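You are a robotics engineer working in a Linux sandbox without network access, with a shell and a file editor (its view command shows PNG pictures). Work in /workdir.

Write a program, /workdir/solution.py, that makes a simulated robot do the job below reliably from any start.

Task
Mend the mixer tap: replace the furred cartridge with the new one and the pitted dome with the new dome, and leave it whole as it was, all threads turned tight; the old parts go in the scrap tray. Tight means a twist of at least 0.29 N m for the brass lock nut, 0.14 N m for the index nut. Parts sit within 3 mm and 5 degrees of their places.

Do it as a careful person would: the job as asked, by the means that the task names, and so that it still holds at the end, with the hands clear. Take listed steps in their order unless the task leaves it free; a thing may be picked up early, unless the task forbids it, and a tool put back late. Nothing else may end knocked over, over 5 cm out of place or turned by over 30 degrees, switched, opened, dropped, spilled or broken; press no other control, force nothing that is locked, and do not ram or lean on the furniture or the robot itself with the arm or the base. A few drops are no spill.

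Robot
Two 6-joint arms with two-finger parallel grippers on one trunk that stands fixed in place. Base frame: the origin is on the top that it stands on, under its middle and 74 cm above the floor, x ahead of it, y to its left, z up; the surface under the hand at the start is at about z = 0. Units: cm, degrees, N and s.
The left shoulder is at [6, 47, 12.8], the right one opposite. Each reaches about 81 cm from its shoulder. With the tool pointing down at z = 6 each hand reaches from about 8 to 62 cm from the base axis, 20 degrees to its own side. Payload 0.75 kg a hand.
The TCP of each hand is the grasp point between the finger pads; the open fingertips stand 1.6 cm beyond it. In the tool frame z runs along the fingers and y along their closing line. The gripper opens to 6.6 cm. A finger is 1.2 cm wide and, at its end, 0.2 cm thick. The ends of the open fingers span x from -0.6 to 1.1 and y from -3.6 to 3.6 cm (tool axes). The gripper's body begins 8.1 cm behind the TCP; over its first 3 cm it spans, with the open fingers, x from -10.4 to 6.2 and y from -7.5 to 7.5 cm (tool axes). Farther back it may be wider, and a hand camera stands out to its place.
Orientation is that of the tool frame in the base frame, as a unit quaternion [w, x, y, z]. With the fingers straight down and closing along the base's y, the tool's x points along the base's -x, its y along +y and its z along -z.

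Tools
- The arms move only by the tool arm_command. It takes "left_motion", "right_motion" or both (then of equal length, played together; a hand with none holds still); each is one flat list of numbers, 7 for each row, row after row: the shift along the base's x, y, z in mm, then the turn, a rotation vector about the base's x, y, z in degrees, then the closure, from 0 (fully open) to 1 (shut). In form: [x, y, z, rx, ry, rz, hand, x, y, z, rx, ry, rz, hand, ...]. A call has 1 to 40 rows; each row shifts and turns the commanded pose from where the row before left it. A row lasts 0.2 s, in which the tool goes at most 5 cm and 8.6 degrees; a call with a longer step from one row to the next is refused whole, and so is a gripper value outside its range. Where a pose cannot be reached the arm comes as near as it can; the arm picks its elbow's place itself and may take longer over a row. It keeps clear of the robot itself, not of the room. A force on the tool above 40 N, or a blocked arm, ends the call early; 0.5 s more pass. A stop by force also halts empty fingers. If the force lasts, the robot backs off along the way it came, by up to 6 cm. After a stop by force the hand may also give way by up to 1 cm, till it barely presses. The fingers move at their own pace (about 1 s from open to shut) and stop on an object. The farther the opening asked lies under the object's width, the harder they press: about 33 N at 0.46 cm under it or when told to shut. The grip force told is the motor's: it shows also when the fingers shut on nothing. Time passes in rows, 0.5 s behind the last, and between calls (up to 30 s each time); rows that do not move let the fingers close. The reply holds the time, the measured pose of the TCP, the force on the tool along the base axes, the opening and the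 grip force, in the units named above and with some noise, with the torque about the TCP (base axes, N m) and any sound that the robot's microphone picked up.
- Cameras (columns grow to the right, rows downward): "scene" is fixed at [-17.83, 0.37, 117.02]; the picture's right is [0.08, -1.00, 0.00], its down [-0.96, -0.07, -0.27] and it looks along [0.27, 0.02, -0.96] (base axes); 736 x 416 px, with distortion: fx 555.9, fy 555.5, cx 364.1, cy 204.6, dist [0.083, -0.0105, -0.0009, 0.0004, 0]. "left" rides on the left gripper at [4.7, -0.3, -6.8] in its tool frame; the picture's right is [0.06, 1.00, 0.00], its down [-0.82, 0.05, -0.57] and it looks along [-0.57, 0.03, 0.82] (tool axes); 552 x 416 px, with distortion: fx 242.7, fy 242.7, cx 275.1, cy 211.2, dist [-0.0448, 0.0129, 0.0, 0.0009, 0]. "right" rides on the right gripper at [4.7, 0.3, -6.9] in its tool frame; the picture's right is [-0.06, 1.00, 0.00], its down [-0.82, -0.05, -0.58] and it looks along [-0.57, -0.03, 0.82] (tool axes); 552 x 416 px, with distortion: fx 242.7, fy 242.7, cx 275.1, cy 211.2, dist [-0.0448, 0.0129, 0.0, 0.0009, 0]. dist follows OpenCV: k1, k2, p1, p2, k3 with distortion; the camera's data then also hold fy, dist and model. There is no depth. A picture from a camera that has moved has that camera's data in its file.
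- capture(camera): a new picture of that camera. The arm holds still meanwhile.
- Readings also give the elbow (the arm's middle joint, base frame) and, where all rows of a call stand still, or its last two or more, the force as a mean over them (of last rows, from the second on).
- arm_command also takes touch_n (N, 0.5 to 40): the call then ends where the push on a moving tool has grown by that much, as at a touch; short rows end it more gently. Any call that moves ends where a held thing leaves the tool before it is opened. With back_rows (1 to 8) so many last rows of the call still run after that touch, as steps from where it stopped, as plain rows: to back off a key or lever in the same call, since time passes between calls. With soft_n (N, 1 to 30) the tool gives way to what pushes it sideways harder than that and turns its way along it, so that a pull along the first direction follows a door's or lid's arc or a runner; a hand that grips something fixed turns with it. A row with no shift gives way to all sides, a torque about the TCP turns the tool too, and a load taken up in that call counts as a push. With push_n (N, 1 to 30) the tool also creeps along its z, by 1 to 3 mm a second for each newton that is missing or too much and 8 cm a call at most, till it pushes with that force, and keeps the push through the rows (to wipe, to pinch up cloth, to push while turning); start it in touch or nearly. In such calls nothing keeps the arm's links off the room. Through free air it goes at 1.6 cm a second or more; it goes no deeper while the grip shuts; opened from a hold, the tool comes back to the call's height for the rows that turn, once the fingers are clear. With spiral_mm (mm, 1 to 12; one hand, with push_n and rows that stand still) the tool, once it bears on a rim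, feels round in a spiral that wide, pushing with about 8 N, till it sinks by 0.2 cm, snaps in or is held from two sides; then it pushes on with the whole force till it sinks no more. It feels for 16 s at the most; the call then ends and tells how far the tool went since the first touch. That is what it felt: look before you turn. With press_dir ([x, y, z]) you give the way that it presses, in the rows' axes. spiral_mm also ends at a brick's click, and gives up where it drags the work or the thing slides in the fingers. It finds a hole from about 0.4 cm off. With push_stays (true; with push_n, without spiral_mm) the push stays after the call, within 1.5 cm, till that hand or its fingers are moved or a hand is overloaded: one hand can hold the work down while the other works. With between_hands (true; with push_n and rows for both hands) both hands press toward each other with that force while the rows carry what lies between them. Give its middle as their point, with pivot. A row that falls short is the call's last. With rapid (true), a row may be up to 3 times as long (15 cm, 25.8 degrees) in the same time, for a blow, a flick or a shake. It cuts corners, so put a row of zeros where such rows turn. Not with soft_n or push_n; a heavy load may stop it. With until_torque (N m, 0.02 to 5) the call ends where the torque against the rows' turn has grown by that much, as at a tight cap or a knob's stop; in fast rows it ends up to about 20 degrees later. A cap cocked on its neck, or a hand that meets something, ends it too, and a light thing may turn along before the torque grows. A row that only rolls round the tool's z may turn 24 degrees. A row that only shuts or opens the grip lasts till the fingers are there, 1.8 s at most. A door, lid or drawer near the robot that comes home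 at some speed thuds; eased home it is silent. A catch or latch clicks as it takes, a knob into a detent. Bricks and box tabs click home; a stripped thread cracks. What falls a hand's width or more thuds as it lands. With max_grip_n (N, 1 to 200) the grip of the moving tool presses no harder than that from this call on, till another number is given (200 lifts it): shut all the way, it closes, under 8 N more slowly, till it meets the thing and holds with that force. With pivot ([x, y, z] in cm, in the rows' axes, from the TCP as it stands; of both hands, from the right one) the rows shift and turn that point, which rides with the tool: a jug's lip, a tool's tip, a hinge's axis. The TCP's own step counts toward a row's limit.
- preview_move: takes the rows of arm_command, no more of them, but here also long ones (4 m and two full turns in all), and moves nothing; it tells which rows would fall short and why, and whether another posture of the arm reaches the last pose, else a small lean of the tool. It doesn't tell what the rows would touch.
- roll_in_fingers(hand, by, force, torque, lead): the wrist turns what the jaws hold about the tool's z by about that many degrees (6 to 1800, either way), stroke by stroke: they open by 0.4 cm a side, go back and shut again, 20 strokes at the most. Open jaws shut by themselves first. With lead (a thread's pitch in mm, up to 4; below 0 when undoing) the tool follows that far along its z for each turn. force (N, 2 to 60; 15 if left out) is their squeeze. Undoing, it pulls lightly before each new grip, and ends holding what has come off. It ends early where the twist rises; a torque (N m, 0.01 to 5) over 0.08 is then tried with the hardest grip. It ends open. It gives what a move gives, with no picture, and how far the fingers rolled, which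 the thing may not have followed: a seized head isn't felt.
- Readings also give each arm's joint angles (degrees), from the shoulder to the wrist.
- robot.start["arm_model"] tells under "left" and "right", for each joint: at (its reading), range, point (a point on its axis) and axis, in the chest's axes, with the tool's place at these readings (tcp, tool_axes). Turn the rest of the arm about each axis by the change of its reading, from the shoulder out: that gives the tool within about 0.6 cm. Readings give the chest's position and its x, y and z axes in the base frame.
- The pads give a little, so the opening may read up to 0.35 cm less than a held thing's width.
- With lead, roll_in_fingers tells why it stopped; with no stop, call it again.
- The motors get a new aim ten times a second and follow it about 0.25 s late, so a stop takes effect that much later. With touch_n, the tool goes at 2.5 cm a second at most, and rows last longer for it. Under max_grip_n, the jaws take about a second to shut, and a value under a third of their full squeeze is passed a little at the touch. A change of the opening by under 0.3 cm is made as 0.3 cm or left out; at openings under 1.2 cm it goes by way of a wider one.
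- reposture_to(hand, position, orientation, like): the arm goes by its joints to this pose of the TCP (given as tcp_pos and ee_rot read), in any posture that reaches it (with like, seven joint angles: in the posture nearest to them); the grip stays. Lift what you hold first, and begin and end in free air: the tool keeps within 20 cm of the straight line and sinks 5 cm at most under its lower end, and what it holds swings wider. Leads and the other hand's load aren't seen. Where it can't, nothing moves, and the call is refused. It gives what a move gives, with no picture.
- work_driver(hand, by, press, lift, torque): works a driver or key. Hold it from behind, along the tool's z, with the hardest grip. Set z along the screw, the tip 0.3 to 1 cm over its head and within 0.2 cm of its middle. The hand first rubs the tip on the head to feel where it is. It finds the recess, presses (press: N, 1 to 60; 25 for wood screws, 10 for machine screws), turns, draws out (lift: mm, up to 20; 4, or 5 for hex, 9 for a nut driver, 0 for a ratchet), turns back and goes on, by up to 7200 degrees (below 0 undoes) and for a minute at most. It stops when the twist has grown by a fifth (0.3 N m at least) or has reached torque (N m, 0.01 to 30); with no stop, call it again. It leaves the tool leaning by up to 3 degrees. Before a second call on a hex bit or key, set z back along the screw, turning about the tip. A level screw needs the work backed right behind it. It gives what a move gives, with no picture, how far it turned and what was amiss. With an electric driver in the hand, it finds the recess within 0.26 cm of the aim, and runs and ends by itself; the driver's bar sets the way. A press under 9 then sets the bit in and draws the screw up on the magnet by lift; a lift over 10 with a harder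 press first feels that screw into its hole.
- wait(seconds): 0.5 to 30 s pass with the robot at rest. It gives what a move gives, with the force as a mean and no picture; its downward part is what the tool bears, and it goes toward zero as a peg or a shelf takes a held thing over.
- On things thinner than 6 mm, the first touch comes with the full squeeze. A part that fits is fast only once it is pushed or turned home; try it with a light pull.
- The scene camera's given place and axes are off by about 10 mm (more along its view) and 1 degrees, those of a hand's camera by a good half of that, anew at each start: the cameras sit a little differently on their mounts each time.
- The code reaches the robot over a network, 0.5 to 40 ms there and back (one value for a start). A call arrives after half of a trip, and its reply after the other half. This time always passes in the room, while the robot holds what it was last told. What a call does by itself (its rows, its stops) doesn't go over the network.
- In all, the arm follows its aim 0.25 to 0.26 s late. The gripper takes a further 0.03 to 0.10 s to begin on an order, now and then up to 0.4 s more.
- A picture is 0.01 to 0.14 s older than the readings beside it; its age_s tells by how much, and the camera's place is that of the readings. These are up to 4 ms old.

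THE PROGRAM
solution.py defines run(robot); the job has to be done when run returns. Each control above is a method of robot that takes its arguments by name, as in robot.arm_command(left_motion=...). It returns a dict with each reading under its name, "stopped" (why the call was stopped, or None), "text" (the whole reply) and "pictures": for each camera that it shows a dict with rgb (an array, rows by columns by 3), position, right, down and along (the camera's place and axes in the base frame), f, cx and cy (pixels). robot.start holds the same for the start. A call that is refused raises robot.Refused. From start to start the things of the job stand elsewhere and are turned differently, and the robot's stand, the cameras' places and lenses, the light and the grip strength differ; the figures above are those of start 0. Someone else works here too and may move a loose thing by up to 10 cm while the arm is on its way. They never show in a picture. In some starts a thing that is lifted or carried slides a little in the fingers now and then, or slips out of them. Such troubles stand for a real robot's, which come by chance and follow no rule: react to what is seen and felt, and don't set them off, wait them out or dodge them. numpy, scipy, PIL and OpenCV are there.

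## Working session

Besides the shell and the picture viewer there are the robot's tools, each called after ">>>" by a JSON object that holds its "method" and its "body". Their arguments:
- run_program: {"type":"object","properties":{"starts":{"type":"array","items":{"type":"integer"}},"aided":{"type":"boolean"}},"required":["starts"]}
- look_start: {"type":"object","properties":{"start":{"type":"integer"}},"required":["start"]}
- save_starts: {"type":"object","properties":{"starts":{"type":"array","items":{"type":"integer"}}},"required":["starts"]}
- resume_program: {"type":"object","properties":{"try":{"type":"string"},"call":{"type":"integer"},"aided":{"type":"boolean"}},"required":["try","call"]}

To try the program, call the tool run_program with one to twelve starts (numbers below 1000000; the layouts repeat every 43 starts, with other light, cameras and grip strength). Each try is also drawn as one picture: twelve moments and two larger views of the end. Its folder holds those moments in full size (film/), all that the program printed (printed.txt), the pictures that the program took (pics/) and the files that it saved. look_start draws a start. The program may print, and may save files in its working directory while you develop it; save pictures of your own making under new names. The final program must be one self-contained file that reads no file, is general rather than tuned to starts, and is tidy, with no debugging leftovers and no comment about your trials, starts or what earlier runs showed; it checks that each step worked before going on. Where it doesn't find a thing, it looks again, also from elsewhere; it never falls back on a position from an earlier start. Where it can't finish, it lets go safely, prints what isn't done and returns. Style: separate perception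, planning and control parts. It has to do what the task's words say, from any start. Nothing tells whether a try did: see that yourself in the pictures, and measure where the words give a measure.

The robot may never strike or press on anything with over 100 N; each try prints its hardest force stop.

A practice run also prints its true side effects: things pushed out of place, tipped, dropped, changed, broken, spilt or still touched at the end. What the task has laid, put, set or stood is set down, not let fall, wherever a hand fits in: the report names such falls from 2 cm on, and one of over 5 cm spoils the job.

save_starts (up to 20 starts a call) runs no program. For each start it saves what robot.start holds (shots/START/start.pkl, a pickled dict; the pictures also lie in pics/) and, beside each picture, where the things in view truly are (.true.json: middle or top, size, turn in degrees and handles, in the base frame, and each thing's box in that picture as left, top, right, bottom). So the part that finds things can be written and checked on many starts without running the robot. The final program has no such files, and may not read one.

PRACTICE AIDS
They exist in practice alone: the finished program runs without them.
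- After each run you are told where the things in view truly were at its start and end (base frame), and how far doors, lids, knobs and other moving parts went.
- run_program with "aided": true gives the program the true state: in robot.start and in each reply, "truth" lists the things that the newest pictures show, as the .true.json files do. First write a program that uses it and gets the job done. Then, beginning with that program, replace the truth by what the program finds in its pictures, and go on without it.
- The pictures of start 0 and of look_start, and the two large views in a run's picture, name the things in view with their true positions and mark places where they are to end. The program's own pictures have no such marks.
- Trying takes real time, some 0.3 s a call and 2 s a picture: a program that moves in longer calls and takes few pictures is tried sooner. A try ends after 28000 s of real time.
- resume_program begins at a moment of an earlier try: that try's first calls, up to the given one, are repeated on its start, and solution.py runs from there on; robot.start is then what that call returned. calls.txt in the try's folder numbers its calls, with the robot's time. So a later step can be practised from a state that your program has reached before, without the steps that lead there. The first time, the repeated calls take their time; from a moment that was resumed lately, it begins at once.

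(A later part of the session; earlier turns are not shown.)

```bash
cd /workdir/dev && wc -l p*.py && cat p2_plan.py
```

```text
   287 p0_geometry.py
   637 p1_see.py
   449 p2_plan.py
   257 p3_arm.py
   437 p4_hand.py
   464 p5_job.py
    18 pv.py
    14 pz.py
  2563 total


# ======================================================================================
# Planning
# ======================================================================================

Grasp = namedtuple("Grasp", "pose opening room cost")

Thread = namedtuple("Thread", "pitch turns tight")
THREADS = {LOCK_NUT: Thread(0.15, 3.0, 0.29), INDEX_NUT: Thread(0.08, 4.5, 0.14)}

# How a part goes onto the tap: the height at which its foot would catch if it were off centre,
# the height below which it may be let go, and the push that it may take to get there.
Fitting = namedtuple("Fitting", "entry deep force")
FITTINGS = {NEW_CARTRIDGE: Fitting(13.9, 13.65, 22.0), LOCK_NUT: Fitting(15.9, 13.85, 4.0),
            NEW_DOME: Fitting(16.3, 13.3, 5.0), LEVER: Fitting(20.6, 17.7, 10.0), INDEX_NUT: Fitting(20.6, 20.4, 2.0)}

# Turns and pitches of the hand at a fallen part: those from which it can tip the part up, and those that only move it.
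TIPPING, MOVING = [(0, 50), (180, -40)], list(itertools.product((0, 180), (0, 20, -20, 35, -35)))
LEVER_LENGTH, ROCKING = 9.4, 42.0

# Where the fingertips press on a push fit: the height of a face above its foot, and their opening.
Push = namedtuple("Push", "face opening")
PUSHES = {NEW_CARTRIDGE: Push(5.2, 2.75), LEVER: Push(2.4, 1.8)}


def column(centre, radius, top, bottom=0.0):
    """Points on the wall of an upright cylinder."""
    ring = np.array([level(a) for a in np.arange(0, 360, min(60.0, 40.0 / radius))]) * radius
    return np.vstack([ring + at_height(centre, z) for z in np.arange(top, bottom, -1.0)])


def slab(pose, xs, ys, top):
    """Points that fill the upper part of a block."""
    sides = [np.linspace(low, high, int(high - low) + 2) for low, high in (xs, ys)]
    return pose.to_world(list(itertools.product(*sides, np.arange(top, max(0, top - 4), -1.5))))


def middle_of(part, pose):
    return pose.to_world(UP * part.shape.height / 2)


def surface(shape, pose):
    bars = [np.linspace(first, last, 10) for first, last in shape.bars]
    walls = [column((0, 0), r, z, z - 0.1) for r, z, _ in shape.walls[::3]]
    return pose.to_world(np.vstack([ring[::3] for ring, _, _ in shape.rings] + walls + bars + [UP * shape.face]))


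MAST = np.vstack([column(MAST_PLACE, 5.1, 4.2), column(MAST_PLACE, 4.4, 6.5, 4), column(MAST_PLACE, 3.3, 10.5, 6),
                  *[column(MAST_PLACE - [0.36 * (z - 8), 0, 0], 2.3, z, z - 1) for z in range(11, 50)]])


class Bench:
    """What is known of the work place: the tap, the parts, and where the top is bare."""

    LOW, EASEL_HEIGHT, EASEL_SLOPE = 3.0, 29.0, 2.75
    FAR = 62.0  # a large white thing that is farther ahead is the wall
    ARM_FOOT = 12.5
    MOST_PROUD = 3.5

    def __init__(self):
        self.tap, self.tray, self.lever_heading = None, None, None
        self.mounted = [OLD_CARTRIDGE, LOCK_NUT, OLD_DOME, LEVER, INDEX_NUT]
        self.proud = 0.0  # how far the topmost part stands above its seat
        self.loose, self.fallen = {}, set()  # a fallen part may lie any way up
        xs, ys = np.meshgrid(np.arange(-14.0, 80), np.arange(-72.0, 48), indexing="ij")
        self.cells = np.stack([xs, ys, np.zeros_like(xs)], -1)
        self.seen, self.bare, self.roomy, self.white, self.easel = np.zeros((5, *xs.shape), bool)

    def note(self, view):
        """Take in what a picture shows of the top. A cell is roomy once a picture has shown it bare all round."""
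        near = np.linalg.norm(self.cells - view.camera.p, axis=2) < 3.2 * view.camera.p[2]
        bare = near & (view.shows("wood", self.cells) > 0.6)
        for part in self.loose.keys() - self.fallen:
            bare |= np.linalg.norm(self.cells - self.loose[part].p, axis=2) < part.shape.radius + 0.5
        self.seen |= near & (view.sees(self.cells) > 0.9)
        self.bare |= bare
        self.roomy |= ~grown(~bare, 3)
        self.white |= near & (view.shows("white", self.cells) > 0.5)

    def seat(self, part, axis=None):
        return standing(at_height(self.tap.p if axis is None else axis, part.seat), self.lever_heading)

    def put_on(self, part, foot):
        self.mounted.append(part)
        self.proud = float(np.clip(foot - part.seat, 0.0, self.MOST_PROUD))

    def take_off(self, part):
        self.mounted.remove(part)
        self.proud = 0.0

    def lose(self, part, point):
        self.loose[part] = standing(self.ground(point))
        self.fallen.add(part)

    @property
    def top(self):
        tops = [part.seat + part.shape.height + (1.0 if part is LEVER else 0.0) for part in self.mounted]
        return max([TAP_BODY.height] + tops) + self.proud

    def fixtures(self):
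        spout = self.tap @ standing((0, 0, 0), SPOUT_HEADING)
        board = slab(self.tap, *np.outer(BOARD_HALF, [-1, 1]), BOARD_HEIGHT)
        hoses = slab(self.tap, (4.5, 12), (-4.5, 4.5), 1.5)
        return np.vstack([board, hoses, slab(spout, (0, 12.3), (-1.7, 1.7), 11.0), surface(TAP_BODY, self.tap), MAST])

    def things(self, without=None):
        points = [self.fixtures()]
        points += [surface(part.shape, self.seat(part)) for part in self.mounted if part is not without]
        points += [surface(part.shape, pose) for part, pose in self.loose.items() if part is not without]
        if LEVER in self.mounted:  # the hand rises straight up, so it must not get under the bar
            points += [surface(LEVER.shape, self.seat(LEVER).shifted(-UP * z)) for z in (3, 6, 9)]
        if self.tray is not None:
            side = np.linspace(-TRAY_HALF, TRAY_HALF, 18)
            points += [(self.tray @ standing((0, 0, 0), yaw)).to_world([(TRAY_HALF, y, TRAY_RIM) for y in side])
                       for yaw in (0, 90, 180, 270)]
        return np.vstack(points)

    def covered(self):
        """The cells that are covered by anything but the known things."""
        known = cKDTree(self.things()[:, :2]).query(self.cells[..., :2])[0] < 2.2
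        return self.seen & ~self.bare & ~known & ~self.in_tray(self.cells)

    def find_easel(self):
        """Outline the leaflet's easel, a large white thing. It is hollow, with the top showing under it,
        so the outline is made convex and takes in the white specks near it. The back wall is marked with it."""
        ahead = self.cells[..., 0]
        white = self.covered() & self.white & (ahead > 5)
        self.easel = opened(closed(white, 5), 7)
        for patch in patches(self.easel & (ahead < self.FAR)):
            self.easel |= convex(patch | (white & (ahead < self.FAR) & grown(patch, 21)))

    def clutter(self):
        """Points on the easel, whose near face slopes back, on the wall and on whatever else covers the top."""
        tops = np.minimum(self.LOW + self.EASEL_SLOPE * np.cumsum(self.easel, axis=0), self.EASEL_HEIGHT)
        tops[self.cells[..., 0] >= self.FAR] = self.EASEL_HEIGHT
        rim = self.easel & grown(~self.easel, 3)
        return np.vstack([self.cells[opened(self.covered(), 2)] + UP * self.LOW,
                          *[self.cells[rim & (tops > z)] + UP * z for z in np.arange(self.LOW, self.EASEL_HEIGHT, 2.0)],
                          (self.cells + UP * tops[..., None])[:, ::2][self.easel[:, ::2]]])

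    def obstacles(self, without=None):
        return np.vstack([self.things(without), self.clutter()]) if self.tap else np.zeros((0, 3))

    def hazards(self, spot, shoulder):
        """The obstacles for a hand that comes low over an unknown thing: any clutter near it may be tall."""
        clutter = self.clutter()
        to_spot, to_arm = (np.linalg.norm((clutter - point)[:, :2], axis=1) for point in (spot, shoulder))
        near = clutter[(to_spot < 15) & (to_arm > self.ARM_FOOT)]
        return np.vstack([self.obstacles(), *[near + UP * z for z in range(3, 16, 3)]])

    def in_tray(self, points, margin=0.0):
        if self.tray is None:
            return np.zeros(np.shape(points)[:-1], bool)
        return np.abs(self.tray.to_local(points)[..., :2]).max(-1) < TRAY_HALF - margin

    def over_board(self, points):
        return np.all(np.abs(self.tap.to_local(points)[..., :2]) < BOARD_HALF + 0.5, -1)

    def ground(self, point):
        """The point of the tap's board, of the tray's floor or of the top that lies below this one."""
        if point[2] > BOARD_HEIGHT - 1.0 and self.over_board(point):
            return at_height(point, BOARD_HEIGHT)
        return at_height(point, TRAY_FLOOR if self.in_tray(point) else 0.0)

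    def room_for(self, part, points, floor):
        """How far these points lie, seen from above, from anything but this part that rises above `floor`."""
        obstacles = self.obstacles(part)
        return cKDTree(obstacles[obstacles[:, 2] > floor + 0.1, :2]).query(points[..., :2])[0]

    def admits(self, part, place, floor):
        """Whether a thing seen at `place` can be this part: it rests on `floor`, where no other thing is or was."""
        spot = self.ground(middle_of(part, place))
        was_free = spot[2] > 0 or self.roomy[np.abs(self.cells - spot).max(2) <= 0.5].any()
        return was_free and abs(spot[2] - floor) < 1.0 and self.room_for(part, spot, floor) > 0.9

    def neighbours(self, part):
        """The other loose parts that may be in the way of a hand at this one, the most troublesome first."""
        middle = middle_of(part, self.loose[part])
        points = {other: surface(other.shape, pose) for other, pose in self.loose.items() if other is not part}
        room = {other: np.min(np.linalg.norm((some - middle)[:, :2], axis=1) - 0.6 * some[:, 2])
                for other, some in points.items()}
        return sorted((other for other in room if room[other] < part.shape.radius + 3.0), key=room.get)

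    def search_spots(self, near):
        """The middles of the areas in which a part that fell over `near` may have come to rest, the nearest first."""
        around = [at_height(near, 0) + shift for shift in (0, *(level(side) * 18 for side in range(0, 360, 90)))]
        board_ends = self.tap.to_world([(0, y, BOARD_HEIGHT) for y in (6, -6)])
        return sorted(map(self.ground, [*around, *board_ends]), key=lambda spot: np.linalg.norm(spot - near))

    def vacant(self, part, middle):
        """The cells around `middle`, and on its level, on which nothing but this part is known to be."""
        if middle[2] == BOARD_HEIGHT:
            cells = self.cells[self.over_board(self.cells)] + UP * BOARD_HEIGHT
        else:
            cells = self.cells[(self.bare | self.in_tray(self.cells)) & ~self.easel]
        return cells[(self.room_for(part, cells, middle[2]) > 1.2) & (np.linalg.norm(cells - middle, axis=1) < 20)]

    def parking_spots(self, part, shoulder, avoid):
        """Roomy bare spots within easy reach, as the poses that the part is to have there; the best first."""
        points = np.vstack([self.obstacles(part), self.cells[~self.bare], *avoid])
        heights = np.minimum(points[:, 2], 12.0)
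        trees = [(cKDTree(points[heights >= z][:, :2]), 0.3 * z) for z in (0, 4, 10)]
        spots = self.cells[self.bare]
        reach = np.linalg.norm((spots - shoulder)[:, :2], axis=1)
        inboard = (spots[:, 0] > shoulder[0]) & (np.abs(spots[:, 1]) < abs(shoulder[1]) + 10)
        spots = spots[(reach > 25) & (reach < 45) & inboard & ~self.in_tray(spots)]
        options = []
        for turned in (40, -40, 80, -80) if len(part.shape.bars) else (0,):
            yaws = np.arctan2(*(spots - shoulder).T[1::-1]) + np.radians(turned)
            ends = spots + np.c_[np.cos(yaws), np.sin(yaws), 0 * yaws] * (6.0 if len(part.shape.bars) else 0.0)
            room = np.min([tree.query(some[:, :2])[0] - extra for tree, extra in trees for some in (spots, ends)], 0)
            merit = np.minimum(room, 9.0) - 0.06 * np.linalg.norm(spots - self.tap.p, axis=1) - 0.005 * abs(turned)
            options += [(merit[k], room[k], spots[k], np.degrees(yaws[k])) for k in np.argsort(merit)[-1:]]
        options.sort(key=lambda option: -option[0])
        return [standing(spot, yaw) for _, room, spot, yaw in options if room > part.shape.radius + 1.5]

    def tray_spot(self, part):
        """The corner of the tray that is farthest from what lies in it."""
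        inset = TRAY_HALF - part.shape.radius - 1.3
        corners = self.tray.to_world([(x, y, TRAY_FLOOR) for x in (inset, -inset) for y in (inset, -inset)])
        others = [pose.p for other, pose in self.loose.items() if other is not part and self.in_tray(pose.p)]
        return max(corners, key=lambda corner: np.linalg.norm(corner - (others or [self.tap.p]), axis=1).min())


def clearance(model, q, opening, obstacles):
    """The least distance from the hand and the arm at these joint readings to the obstacles and the top."""
    tool, joints, _ = model.chain.links(q + model.offsets)
    half = opening / 2
    boxes = np.array([[-0.6, 1.1, half, half + 0.6, 0.6, 1.6], [-1.1, 1.4, half, half + 1.3, -1.0, 0.6],
                      [-1.9, 2.0, half, half + 2.3, -3.2, -1.0], [-2.9, 2.9, half, half + 2.7, -7.8, -3.2],
                      [-2.5, 2.5, 0, 7.6, -11.0, -7.7], [3.0, 6.3, 0, 1.4, -10.5, -7.0],
                      [-11.5, -3.0, 0, 2.7, -14.5, -9.3], [-3.6, 3.6, 0, 3.6, -24.0, -8.5]])
    local = tool.to_local(obstacles)
    local = local[np.abs(local + [0, 0, 10]).max(1) < 18]
    local[:, 1] = np.abs(local[:, 1])
    outside = np.maximum(boxes[:, None, 0::2] - local, local - boxes[:, None, 1::2])
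    room = (np.linalg.norm(np.maximum(outside, 0), axis=2) + np.minimum(outside.max(2), 0)).min(initial=10.0)
    body = [corner for x0, x1, _, y, z0, z1 in boxes[4:] for corner in itertools.product((x0, x1), (-y, y), (z0, z1))]
    room = min(room, tool.to_world(body)[:, 2].min())
    high = obstacles[obstacles[:, 2] > 8]
    for first, last in ((joints[1], joints[2]), (joints[2], joints[4])):
        share = np.clip((high - first) @ (last - first) / np.sum((last - first) ** 2), 0, 1)
        room = min(room, np.linalg.norm(high - first - share[:, None] * (last - first), axis=1).min(initial=14.0) - 4.0)
    return room


def room_on_way_up(model, pose, opening, obstacles):
    """The least clearance at this pose and on the way from it up to the height of crossings."""
    q, above = model.joints_for(pose), model.reaching(Pose(at_height(pose.p, max(pose.p[2], 24.0)), pose.R))
    path = above and model.line(q, above, 2.5)
    return min(clearance(model, joints, opening, obstacles) for joints in [q, *path]) if path else -np.inf


def choose_grasp(model, obstacles, poses, opening, rise):
    """The roomiest, plainest of these poses of the hand from which it can rise by so much; or None."""
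    def fuss(pose):
        slant = np.degrees(np.arccos(min(-pose.R[2, 2], 1.0)))
        return 0.025 * slant + 0.002 * abs(wrap(yaw_of(pose) - heading(pose.p - model.chain.shoulder)))

    best = None
    for pose in sorted(poses, key=fuss):
        if best and best.cost < fuss(pose) - 2.5:
            break
        q = model.joints_for(pose)
        if q is None or abs(q[5]) > 165 or model.joints_for(pose.shifted(UP * rise)) is None:
            continue
        room = clearance(model, q, opening, obstacles)
        cost = fuss(pose) - min(room, 2.5) + 2 * max(0.0, 1.2 - room)
        if best is None or cost < best.cost:
            best = Grasp(pose, opening, room, cost)
    return best


def low_grasp(model, obstacles, part, contact, attitudes):
    """A free pose of the hand, with one of these yaws and pitches, whose fingertips close on `contact`; or None."""
    tips = Pose(np.array([-0.25, 0, -1]), np.eye(3))
    lowest = 1.25 + (BOARD_HEIGHT if contact[2] > BOARD_HEIGHT else 0.0)
    poses = [hand_pose(at_height(contact, max(contact[2], lowest)), yaw, pitch) @ tips for yaw, pitch in attitudes]
    grasp = choose_grasp(model, obstacles, poses, part.opening, 5.0)
    return grasp.pose if grasp and room_on_way_up(model, grasp.pose, part.opening, obstacles) > 0.2 else None


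def fallen_grasp(model, obstacles, part, place, attitudes):
    """A grasp on the wall of a part that lies on its side or upside down, in one of these attitudes; or None.

    Fingers that slant toward the part's foot can tip it up by a quarter turn."""
    if part is LEVER:
        askew = () if on_side(place) else (0, 35, -35) if attitudes is MOVING else (0,)
        yaws = [heading(place.R[:, 0]) + angle for angle in askew]
    else:
        yaws = [heading(-place.R[:, 2])] if on_side(place) else range(0, 360, 15)
    return low_grasp(model, obstacles, part, place.to_world(UP * (part.grip - 1.0)),
                     [(yaw + turned, pitch) for yaw in yaws for turned, pitch in attitudes])


def end_grasp(model, obstacles, part, place):
    """A grasp on the two ends of a short part that lies on its side, above its middle; or None."""
    if not on_side(place) or part.shape.height > part.width:
        return None
    return low_grasp(model, obstacles, part, middle_of(part, place) + UP * 0.7,
                     [(heading(place.R[:, 2]) + 90 + turned, pitch) for turned, pitch in MOVING if abs(pitch) < 30])


def tipping_poses(model, obstacles, part, place):
    """The poses of the hand that it takes to tip the part up where it lies, the grasp first; or None."""
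    if part is not LEVER:
        grasp = fallen_grasp(model, obstacles, part, place, TIPPING)
        return grasp and [grasp]
    if cKDTree(obstacles[obstacles[:, 2] > 4, :2]).query(surface(part.shape, place)[:, :2])[0].min() < 5:
        return None
    first, last = (fallen_grasp(model, obstacles, part, place, [attitude]) for attitude in TIPPING)
    if not (first and last):
        return None
    swing = lever_swing(place, last)
    poses = [first, first.shifted(UP * (LEVER_LENGTH + 2.0)), swing[0].shifted(UP * 2.0), *swing]
    passable = all(model.line(model.joints_for(pose), ahead, 2.0) for pose, ahead in zip(poses, poses[1:]))
    return poses if passable else None


def lever_swing(place, last):
    """Poses of the hand, ending near `last`, that swing the lever's hub down to `place` about the tip of its bar."""
    along = level(heading(place.R[:, 0]))
    hub = at_height(place.to_world(UP * (LEVER.grip - 1.0)), 1.4)
    poses = []
    for slope in np.arange(66.0, 10.0, -2.5):
        flatter = turn(np.cross(along, UP) * max(slope - 30.0, 0.0) * 0.45)
        angle = np.radians(slope)
        moved = at_height(hub, 0) + LEVER_LENGTH * (along * (1 - np.cos(angle)) + UP * np.sin(angle))
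        poses.append(Pose(moved + flatter @ (last.p - hub), flatter @ last.R))
    return poses


def lever_way_out(model, obstacles, grasp, hold):
    """Where to draw the gripped lever back to before it is lifted, if its bar may lie under a tall thing; or None."""
    anything, tall = (cKDTree(obstacles[obstacles[:, 2] > z, :2]) for z in (0.0, BOARD_HEIGHT + 0.5))
    back, pose = -level(heading((grasp @ hold).R[:, 0])), None
    for distance in np.arange(1.0, LEVER_LENGTH):
        if tall.query(surface(LEVER.shape, (pose or grasp) @ hold)[:, :2])[0].min() > 2.0:
            break
        ahead = grasp.shifted(back * distance + UP * 0.5)
        q, hub_room = model.joints_for(ahead), anything.query((ahead @ hold).p[:2])[0] - LEVER.shape.radius
        if q is None or min(hub_room, clearance(model, q, LEVER.width, obstacles)) < 0.2:
            break
        pose = ahead
    return pose


def upright_pitch(hold):
    """The pitch of the hand at which a part that it holds this way stands upright."""
    return float(np.degrees(np.arctan2(-hold.R[0, 2], -hold.R[2, 2])))


def resting_poses(part, hold, spot, yaws):
    """Poses of a held part on `spot`, as nearly upright as the hand can bring it.

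    Held by its ends, it is put on the edge of its foot, so that it rocks upright when the fingers draw back."""
    if by_ends(hold):
        lean = turn([-np.sign(hold.R[2, 1]) * ROCKING, 0, 0])
        foot = spot + UP * part.shape.radius * np.sin(np.radians(ROCKING))
        return [Pose(foot, turn(UP * yaw) @ lean) for yaw in yaws]
    axis, tips = (level(0), (0, 180)) if part is LEVER else (-hold.R[1], (0, 90, -90, 180))
    tip = min(tips, key=lambda angle: max(abs(wrap(upright_pitch(hold) + angle - 7)), 55))
    return [resting(part.shape, spot, turn(UP * yaw) @ turn(axis * tip)) for yaw in yaws]


def leaning_grasp(model, part, place):
    """A grasp of a leaning part whose fingers close square to its axis, along a line as level as can be."""
    contact = place.to_world(UP * (part.grip - 1.0))
    angles = range(55, 126, 5) if part is LEVER else range(0, 180, 5)
    across = min((place.R @ level(angle) for angle in angles), key=lambda line: abs(line[2]))
    for share, closing in itertools.product((1.0, 0.5, 0.0), (across, -across)):
        down = -share * place.R[:, 2] - (1 - share) * UP
        down = unit(down - closing * (down @ closing))
        grasp = Pose(contact - down, np.c_[np.cross(closing, down), closing, down])
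        if all(model.joints_for(grasp.shifted(UP * rise)) is not None for rise in (0.0, 3.0)):
            return grasp
    raise Trouble(f"the fingers can't get at the {part.name}")


def viewpoint(model, obstacles, target, yaw, slant, height, sides):
    """A free pose, this high or higher, whose camera sees `target` over the fingers, off centre by one of `sides`."""
    sides = sorted(sides, key=lambda side: np.linalg.norm(target + level(yaw + 90) * side - model.chain.shoulder))
    pitches = sorted(range(0, 46, 5), key=lambda pitch: abs(pitch - slant))
    for extra, pitch, side in itertools.product((0, 5, 10, 15), pitches, sides):
        pose = hand_pose(at_height(target, height + extra), yaw, pitch)
        camera = (pose @ model.mount()).p
        ahead = (camera[2] - target[2]) * np.tan(np.radians(pitch + 13)) - (pose.p - camera) @ level(yaw)
        pose = pose.shifted(level(yaw + 90) * side - level(yaw) * ahead)
        q = model.joints_for(pose)
        cramped = np.linalg.norm((pose.p - model.chain.shoulder)[:2]) < 14
        if q is None or q[2] < Chain.BENT_ELBOW or abs(q[0]) > 105 or cramped:
            continue
        if room_on_way_up(model, pose, MAX_OPENING, obstacles) > 2:
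            return pose
    return None


def survey_poses(model):
    """High poses whose pictures cover the top around the arm: first the far part, then the near one."""
    shoulder = at_height(model.chain.shoulder, 0)
    inward = -np.sign(shoulder[1])
    stations = [(30, 30, 35), (30, 60, 35), (30, 90, 35), (30, 95, 0), (30, 60, 0), (18, 70, 0), (18, 25, 0),
                (30, 25, 0), (30, -10, 0)]
    return [hand_pose(shoulder + level(inward * swing) * reach + UP * 35, inward * swing, pitch)
            for reach, swing, pitch in stations]


def rest_pose(model):
    return hand_pose(at_height(model.chain.shoulder, 36) + level(0) * 24, 0)


def keeps_off_robot(model, path, opening):
    """Whether the hand stays clear of the mast and of its own shoulder, or at least comes no nearer to them."""
    to_mast = [clearance(model, joints, opening, MAST) for joints in path]
    to_shoulder = [np.linalg.norm((model.tool(joints).p - model.chain.shoulder)[:2]) for joints in path]
    return min(to_mast) >= min(to_mast[0], 1.5) and min(to_shoulder) >= min(to_shoulder[0], 10.0)


def crossing(model, q, goal, height, opening, obstacles):
    """The two poses above the start and the goal between which the hand crosses, as low as is safe; or None."""
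    start, best = model.tool(q), (-np.inf, None)
    for extra in (0, 4, 8, 12):
        z = max(height + extra, min(start.p[2], 36.0), goal.p[2])
        vias = [model.reaching(Pose(at_height(pose.p, z), pose.R)) for pose in (start, goal)]
        path = model.line(model.joints_for(vias[0]), vias[1], 2.5) if all(vias) else None
        if path and keeps_off_robot(model, path, opening):
            room = min(clearance(model, joints, opening, obstacles) for joints in path) if len(obstacles) else 10.0
            if room > best[0] + 0.3:
                best = (room, vias)
            if room > 1.2:
                break
    return best[1]


def route(model, q, goal, *conditions):
    """The poses to pass on the way to `goal`: straight across, or else by way of the rest pose; or None."""
    vias = crossing(model, q, goal, *conditions)
    if vias:
        return vias
    first = crossing(model, q, rest_pose(model), *conditions)
    second = first and crossing(model, model.joints_for(first[1]), goal, *conditions)
    return second and first + second


def swing_to_rest(model, q, opening, obstacles):
    """Joint readings that lead to the rest pose with all joints turning evenly; or None."""
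    path = list(np.linspace(q, model.joints_for(rest_pose(model)), 30)[1:])
    return path if min(clearance(model, joints, opening, obstacles) for joints in path) > 0.5 else None
```

```bash
cd /workdir/dev && cat p5_job.py
```

```text
# ======================================================================================
# The job
# ======================================================================================


class Job:
    TRIES = 7

    def __init__(self, robot):
        self.robot, self.bench = robot, Bench()
        self.right, self.left = Hand(robot, "right", self.bench), Hand(robot, "left", self.bench)
        self.hand = self.right

    @property
    def other_hand(self):
        return self.left if self.hand is self.right else self.right

    def steps(self):
        return [("finding the tap", self.survey),
                ("taking off the index nut", lambda: self.remove(INDEX_NUT)),
                ("taking off the lever", lambda: self.remove(LEVER)),
                ("scrapping the pitted dome", lambda: self.discard(OLD_DOME)),
                ("taking off the lock nut", lambda: self.remove(LOCK_NUT)),
                ("scrapping the furred cartridge", lambda: self.discard(OLD_CARTRIDGE)),
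                ("fitting the new cartridge", lambda: self.install(NEW_CARTRIDGE)),
                ("tightening the lock nut", lambda: self.install(LOCK_NUT)),
                ("fitting the new dome", lambda: self.install(NEW_DOME)),
                ("fitting the lever", lambda: self.install(LEVER)),
                ("tightening the index nut", lambda: self.install(INDEX_NUT)),
                ("checking the scrap tray", self.check_scrap)]

    # --- finding things ---

    def survey(self):
        bench, hand = self.bench, self.right
        if abs(self.left.pose.p[1]) < 38:
            self.left.retreat()
        hand.wake()
        views = []
        for pose in survey_poses(hand.model):
            hand.glide(pose)
            views.append(hand.look())
        middle = standing((28, 0, OLD_DOME.seat))
        domes = [seen for view in views for seen in find(view, OLD_DOME.shape, middle, 24.0, 3.0, count=3)]
        for dome in sorted(domes, key=lambda seen: -seen.score)[:4]:
            close_views = hand.calibrate(standing(at_height(dome.pose.p, 0)), 20.0, INDEX_NUT.shape, INDEX_NUT.seat)
            if close_views:
                break
        else:
            raise Trouble("the tap is not to be seen")
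        views += close_views
        self.square_up(views)
        bench.tap = hand.calibration.tap_pose()
        lever = spin(close_views, LEVER.shape, standing(at_height(hand.tap, LEVER.seat)))
        lever = refine(close_views, LEVER.shape, lever, lever, [0.05, 0.05, 0.1, 0, 0, 5])
        bench.lever_heading = heading(lever.R[:, 0])
        for view in views:
            bench.note(view)
        bench.tray = find_tray(views, hand.chain.shoulder + [20, 17, 0], 32.0)
        for part in (NEW_CARTRIDGE, NEW_DOME):
            place = most_seen([self.candidates(view, part) for view in views])
            if place:
                bench.loose[part] = place
        bench.find_easel()
        for part in (NEW_CARTRIDGE, NEW_DOME):
            if part not in bench.loose:
                self.locate(part)

    def square_up(self, views):
        """Turn the calibrated frame so that the foot of the robot's mast lies where it belongs."""
        hand = self.right
        for view in views:
            view.camera = hand.model.camera(view.joints)
        feet = [seen.pose.p for view in views for seen in find(view, MAST_FOOT, standing(MAST_PLACE), 4.0, 0.2, count=1)
                if seen.score > 0.2]
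        if feet:
            foot = np.median(feet, 0)
            hand.calibration.swing(heading(MAST_PLACE - hand.chain.shoulder) - heading(foot - hand.chain.shoulder))
        for view in views:
            view.camera = hand.model.camera(view.joints)

    def candidates(self, view, part, near=None, reach=45.0):
        """Sightings of a loose part that don't coincide with anything else that is known."""
        others = cKDTree(self.bench.things(without=part)[:, :2])
        near = standing(self.bench.ground(self.bench.tap.p + [0, -15, 0] if near is None else near))
        return [seen for seen in find(view, part.shape, near, reach, 0.2)
                if seen.score > Hand.SURE and others.query(seen.pose.p[:2])[0] > 0.5 * part.shape.radius]

    def wider_views(self):
        hand = self.hand
        for pose in survey_poses(hand.model):
            hand.go(pose)
            yield hand.look()
        for turned, side in itertools.product((0, 70, -70), range(0, 360, 90)):
            yield hand.look_at(self.bench.tap.p + level(side + 45) * 13, turned)
        picture = self.robot.capture(camera="scene")["pictures"]["scene"]
        yield View(picture["rgb"], Lens(picture), given_pose(picture))

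    def confirm(self, part, near, reach):
        for turned in (0, 70, -70):
            view = self.hand.look_at(near, turned)
            for seen in self.candidates(view, part, near, reach) if view else ():
                return seen.pose
        return None

    def seek_standing(self, part, last):
        """The pose of a part that stands near `last` or anywhere else; or None."""
        place = self.confirm(part, last.p, 14.0) if last else None
        for view in filter(None, self.wider_views()) if place is None else ():
            for seen in self.candidates(view, part)[:2]:
                place = self.confirm(part, seen.pose.p, 4.0)
                if place:
                    return place
        return place

    def covered_spots(self, part, last):
        """Spots that used to be vacant and are not now: first those around `last`, then farther out."""
        bench, tried = self.bench, []
        near = bench.ground(middle_of(part, last) if last else bench.tap.p)
        for middle in bench.search_spots(near):
            views, vacant = self.hand.look_round(middle, (0, 70, -70)), bench.vacant(part, middle)
            spots = find_covered(views, vacant, part.shape) if views and len(vacant) else []
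            for spot in sorted(map(bench.ground, spots), key=lambda spot: np.linalg.norm(spot - near))[:4]:
                if all(np.linalg.norm(spot - other) > 1.5 for other in tried):
                    tried.append(spot)
                    yield spot
        place = self.seek_standing(part, last)
        if place:
            yield bench.ground(place.p)

    def seek_fallen(self, part, last):
        """The pose of a part that may have come to rest any way up, from close views; or None."""
        for spot in self.covered_spots(part, last):
            views = self.hand.look_round(spot, (-100, 0, 100), spot[2] + part.shape.height + 6.0)
            place = find_fallen(views, part.shape, spot) if len(views) > 1 else None
            if place and self.bench.admits(part, place, spot[2]):
                return place
        return None

    def locate(self, part):
        """Where the loose part is now; what one hand doesn't see, the other one looks for."""
        last = self.bench.loose.get(part)
        ways = [self.seek_fallen] if part in self.bench.fallen else [self.seek_standing, self.seek_fallen]
        searches = list(itertools.product((self.hand, self.other_hand), ways))
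        if last is None:  # a part that hasn't been seen yet is more likely hidden than fallen
            searches.sort(key=lambda search: ways.index(search[1]))
        for hand, seek in searches:
            self.use(hand)
            place = seek(part, last)
            if place:
                self.bench.loose[part] = place
                return place
        raise Trouble(f"the {part.name} is not to be seen")

    def locate_neighbours(self, part):
        """Find the standing parts anew that a fallen one may have pushed."""
        bench = self.bench
        for other, last in list(bench.loose.items()):
            if other not in bench.fallen and np.linalg.norm(last.p - bench.loose[part].p) < 20:
                bench.loose[other] = self.confirm(other, last.p, 14.0) or last

    def locate_tray(self):
        """Find the tray anew; what stands in it has moved with it."""
        bench, last = self.bench, self.bench.tray
        inside = [part for part, pose in bench.loose.items() if bench.in_tray(pose.p)]
        views = self.hand.look_round(last.p, (30, -30)) if last else []
        tray = find_tray(views, last.p, 20.0) if views else None
        wider = filter(None, self.wider_views())
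        while tray is None:
            views.append(next(wider, None))
            if views[-1] is None:
                raise Trouble("the scrap tray is not to be seen")
            tray = find_tray(views, self.right.chain.shoulder + [20, 17, 0], 36.0)
        bench.tray = tray
        for part in inside:
            bench.loose[part] = bench.loose[part].shifted(tray.p - last.p)

    # --- moving parts ---

    def use(self, hand):
        """Work with this hand from now on, the other one out of its way."""
        if hand is not self.hand:
            self.hand.retreat()
            self.hand = hand
        if not hand.calibrated:
            hand.wake()
            top = self.bench.mounted[-1] if self.bench.mounted else None
            if not hand.calibrate(self.bench.tap, 0.3, top.shape if top else TAP_BODY, top.seat if top else 0.0):
                raise Trouble(f"the {hand.side} hand doesn't find the tap")
            hand.calibration.agree_with(self.bench.tap)

    def plan_pick(self, hand, part, place, cramped=False):
        """The best grasp of a loose part with which this hand can also bring it to the tap; or None.

        Where it is `cramped`, the fingers open less, may grip higher and may swing outward on the way up."""
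        def reaches_tap(yaw, pitch):
            q = hand.model.joints_for(hand_pose(at_tap, yaw, pitch))
            return q is not None and abs(q[5]) < 160

        outward = heading(self.bench.tap.p - hand.chain.shoulder)
        margin = level(outward) * (2.5 if hand is self.left else 0.0)
        at_tap = at_height(self.bench.tap.p + margin, self.bench.top + part.grip)
        pitches = (0, 10, -10, 20, -20, 30, -30, 40)
        if part is LEVER:
            askews = (0, 25, -25, 155, -155) + ((35, -35, 145, -145, 180) if cramped else ())
            attitudes = [(heading(place.R[:, 0]) + askew, pitch) for askew in askews
                         for pitch in pitches if reaches_tap(self.bench.lever_heading + askew, pitch)]
        else:
            pitches = [pitch for pitch in pitches if reaches_tap(outward + (150 if pitch < 0 else 0), pitch)]
            attitudes = itertools.product(range(0, 360, 15), pitches)
        grips = (part.grip, part.grip + min(0.8, part.shape.height / 3)) if cramped else (part.grip,)
        poses = [hand_pose(place.p + UP * grip, yaw, pitch) for yaw, pitch in attitudes for grip in grips]
        opening, rise = (part.width + 0.8, hand.HOVER) if cramped else (part.opening, self.bench.top + 1.0)
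        grasp = choose_grasp(hand.model, self.bench.obstacles(part), poses, opening, rise)
        return grasp if grasp and grasp.room >= 0 else None

    def tip_up(self, part, place):
        """Give the fallen part a quarter turn, or move it to where that can be done; returns False if it can't."""
        hand, obstacles = self.hand, self.bench.obstacles(part)
        poses = tipping_poses(hand.model, obstacles, part, place)
        if poses and part is LEVER:
            hand.turn_over(place, poses)
            return True
        grasp = (poses[0] if poses else fallen_grasp(hand.model, obstacles, part, place, MOVING)
                 or end_grasp(hand.model, obstacles, part, place))
        if grasp:
            hand.grip(part, place, grasp)
            hand.carry(part)
            self.park()
        return grasp is not None

    def stand_up(self, part):
        """Find the loose part and, if it has fallen over, stand it up; returns its pose."""
        for _ in range(self.TRIES):
            place = self.locate(part)
            if not leans(place):
                return place
            if not self.tip_up(part, place):
                if self.hand is self.left or np.linalg.norm(place.p - self.left.chain.shoulder) > 58:
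                    break
                self.use(self.left)
        raise Cramped(f"the {part.name} has fallen over and can't be stood up")

    def hand_for(self, part, place):
        """The hand that is to take a standing part: the right one, unless the left has much more room."""
        for cramped in (False, True):
            right = self.plan_pick(self.right, part, place, cramped)
            left = None if right and right.room > 1.0 else self.plan_pick(self.left, part, place, cramped)
            if right or left:
                break
        return self.left if left and (right is None or left.room > right.room + 0.7) else self.right

    def pick(self, part):
        """Find the loose part and take it."""
        self.use(self.right if part in self.bench.fallen else self.hand_for(part, self.bench.loose[part]))
        place = self.stand_up(part)
        hand = self.hand_for(part, place)
        if hand is not self.hand:
            self.use(hand)
            place = self.stand_up(part)
        grasp = self.plan_pick(self.hand, part, place) or self.plan_pick(self.hand, part, place, cramped=True)
        if grasp is None:
            raise Cramped(f"the fingers can't get at the {part.name}")
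        self.hand.grip(part, place, grasp.pose, grasp.opening)
        self.hand.carry(part)

    def detach(self, part):
        """Take the topmost part off the tap; returns False if it isn't there."""
        self.use(self.right)
        hand = self.hand
        yaw = hand.outward
        if part in THREADS:
            yaw = hand.stroke_yaw(-1)
        elif part is LEVER:
            yaw = self.bench.lever_heading + (180 if abs(wrap(self.bench.lever_heading - yaw)) > 150 else 0)
        place = hand.grip_on_tap(part, yaw)
        if place is None:
            self.bench.take_off(part)
            self.bench.lose(part, hand.tap)
            return False
        if part in THREADS and not leans(place):
            hand.unscrew(part)
        elif not hand.rises(max(1.5, TAP_BODY.height + 0.3 - hand.foot[2]), 10.0 if part in THREADS else 30.0):
            raise Trouble(f"the {part.name} doesn't come off")
        hand.carry(part)
        return True

    def fetch(self, part):
        """Take the part off the tap or from where it lies; parts that leave the hand no room there are moved away."""
        if part in self.bench.mounted and self.detach(part):
            return
        try:
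            self.pick(part)
        except Cramped:
            for other in self.bench.neighbours(part):
                with suppress(Cramped):
                    self.persist(other, self.pick, self.park)
            self.pick(part)

    def plan_put(self, spot, turned=None, least_room=-np.inf, rise=3.5):
        """The roomiest pose of the held part on `spot`, with this heading if one is given; or None.

        A part that can't be brought upright yet is laid so that it can be tipped up next."""
        hand, part, obstacles = self.hand, self.hand.part, self.bench.obstacles()
        places = resting_poses(part, hand.hold, spot, range(0, 360, 15) if turned is None else [turned])
        poses = [hand.placing(place) for place in places
                 if place.R[2, 2] > 0.5 or tipping_poses(hand.model, obstacles, part, place)]
        grasp = choose_grasp(hand.model, obstacles, poses, min(MAX_OPENING, part.width + 1.2), rise)
        return grasp.pose @ hand.hold if grasp and grasp.room > least_room else None

    def park(self):
        """Set the held part down on a bare spot."""
        hand, part, unfit = self.hand, self.hand.part, []
        for _ in range(2 * self.TRIES):
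            for spot in self.bench.parking_spots(part, hand.chain.shoulder, unfit):
                place = self.plan_put(spot.p, heading(spot.R[:, 0]) if part is LEVER else None, least_room=0.3)
                view = hand.look_at(spot.p) if place else None
                if view and spot_is_bare(view, part.shape, spot):
                    hand.set_down(place)
                    return
                unfit.append(spot.p)
        raise Trouble(f"there is no room to put the {part.name} down")

    def scrap(self):
        """Set the held part down in the scrap tray."""
        bench, part = self.bench, self.hand.part
        self.locate_tray()
        place = self.plan_put(bench.tray_spot(part))
        if place is None:
            raise Trouble(f"the hand can't bring the {part.name} into the tray")
        self.hand.set_down(place)
        if not bench.in_tray(bench.loose[part].p, 0.7 * part.shape.radius):
            raise Trouble(f"the {part.name} is not in the tray")

    def scrapped(self, part):
        """Whether the part is seen in the scrap tray."""
        if part in self.bench.mounted:
            return False
        self.use(self.right)
        self.locate_tray()
        return self.bench.in_tray(middle_of(part, self.locate(part)))

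    def mount(self, part):
        """Bring the held part onto the tap and make it fast."""
        hand, bench = self.hand, self.bench
        self.right.heard, self.left.heard = [], []
        place = self.plan_put(at_height(hand.tap, part.seat), bench.lever_heading if part is LEVER else None,
                              rise=FITTINGS[part].entry + 0.2 - part.seat)
        if place is None or leans(place):
            raise Trouble(f"the hand can't bring the {part.name} onto the tap")
        hand.lower_onto_tap(place.R)
        bench.put_on(part, hand.foot[2])
        hand.release(part.opening)
        if part in THREADS:
            self.tighten(part)
        seated = self.sits(part)
        if part in PUSHES and not seated:
            self.use(self.right)
            self.hand.push_home(part)
            seated = self.sits(part)
        if not seated:
            raise Trouble(f"the {part.name} doesn't sit in its place")

    def tighten(self, part):
        """Grip the nut that rests on its thread squarely, and screw it on."""
        self.hand.rise_from(part)
        self.use(self.right)
        place = self.hand.grip_on_tap(part, self.hand.stroke_yaw(1))
        if place is None or leans(place) or place.p[2] > FITTINGS[part].deep + 0.3:
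            raise Trouble(f"the {part.name} doesn't rest on its thread")
        twist = self.hand.screw_on(part)
        self.bench.proud = 0.0
        print(f"The {part.name} is tightened to about {twist:.2f} N m.")

    def sits(self, part):
        """Whether the part that has just been fitted is seen in its place; the lever must have snapped in, too."""
        hand, bench = self.hand, self.bench
        hand.rise_from(part)
        seen = hand.see_on_tap(part)
        if seen is None or leans(seen):
            raise Trouble(f"the {part.name} doesn't stand upright on the tap")
        rise = seen.p[2] - part.seat
        bench.proud = rise if rise > 0.28 else 0.0
        if part is LEVER and abs(wrap(heading(seen.R[:, 0]) - bench.lever_heading)) > 3.0:
            raise Trouble("the lever doesn't point the way it did")
        return not bench.proud and (part is not LEVER or "snap" in hand.heard)

    # --- steps, each tried again after a mishap ---

    def remove(self, part):
        self.persist(part, self.fetch, self.park)

    def discard(self, part):
        self.persist(part, self.fetch, self.scrap, done=self.scrapped)

    def install(self, part):
        self.persist(part, self.fetch, lambda: self.mount(part))

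    def check_scrap(self):
        for part in (OLD_DOME, OLD_CARTRIDGE):
            self.discard(part)

    def persist(self, part, take, finish, done=None):
        """Unless it is `done` with, `take` the part from wherever it is and `finish` with it."""
        for attempt in range(1, self.TRIES + 1):
            try:
                if attempt > 1:
                    self.free_hand()
                if attempt > 2 and part in self.bench.loose:
                    self.bench.fallen.add(part)
                if attempt > 1 and part in self.bench.fallen:
                    self.locate_neighbours(part)
                if not (done and done(part)):
                    take(part)
                    finish()
                return
            except Trouble as trouble:
                self.note_loss(part)
                if attempt == self.TRIES:
                    raise
                print(f"{str(trouble).capitalize()}; trying again.")

    def note_loss(self, part):
        """A part that has left the fingers is sought below them: on the tap, if that is there."""
        hand, bench = self.hand, self.bench
        if hand.part and not hand.held:
            if np.linalg.norm((hand.foot - hand.tap)[:2]) < 3:
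                bench.put_on(hand.part, hand.foot[2])
            else:
                bench.lose(hand.part, hand.foot)
            hand.part = None
        if part in bench.mounted:
            bench.proud = Bench.MOST_PROUD

    def free_hand(self):
        """Put down what the hand holds, or let go of what it grips, and rise."""
        if self.hand.part:
            self.park()
        else:
            self.hand.let_go()
        self.hand.rise()

    def stand_clear(self):
        for move in (self.free_hand, self.hand.let_go, self.hand.retreat):
            try:
                move()
            except Trouble as trouble:
                print(f"In bringing the hand clear: {trouble}.")


def run(robot):
    job = Job(robot)
    steps = job.steps()
    try:
        while steps:
            steps[0][1]()
            steps.pop(0)
    except Exception as trouble:  # whatever it is, the hand must still let go safely
        print(f"Stopped: {trouble}. Not done: {', '.join(name for name, _ in steps)}.")
    job.stand_clear()
    if not steps:
        print("The tap is mended.")
```

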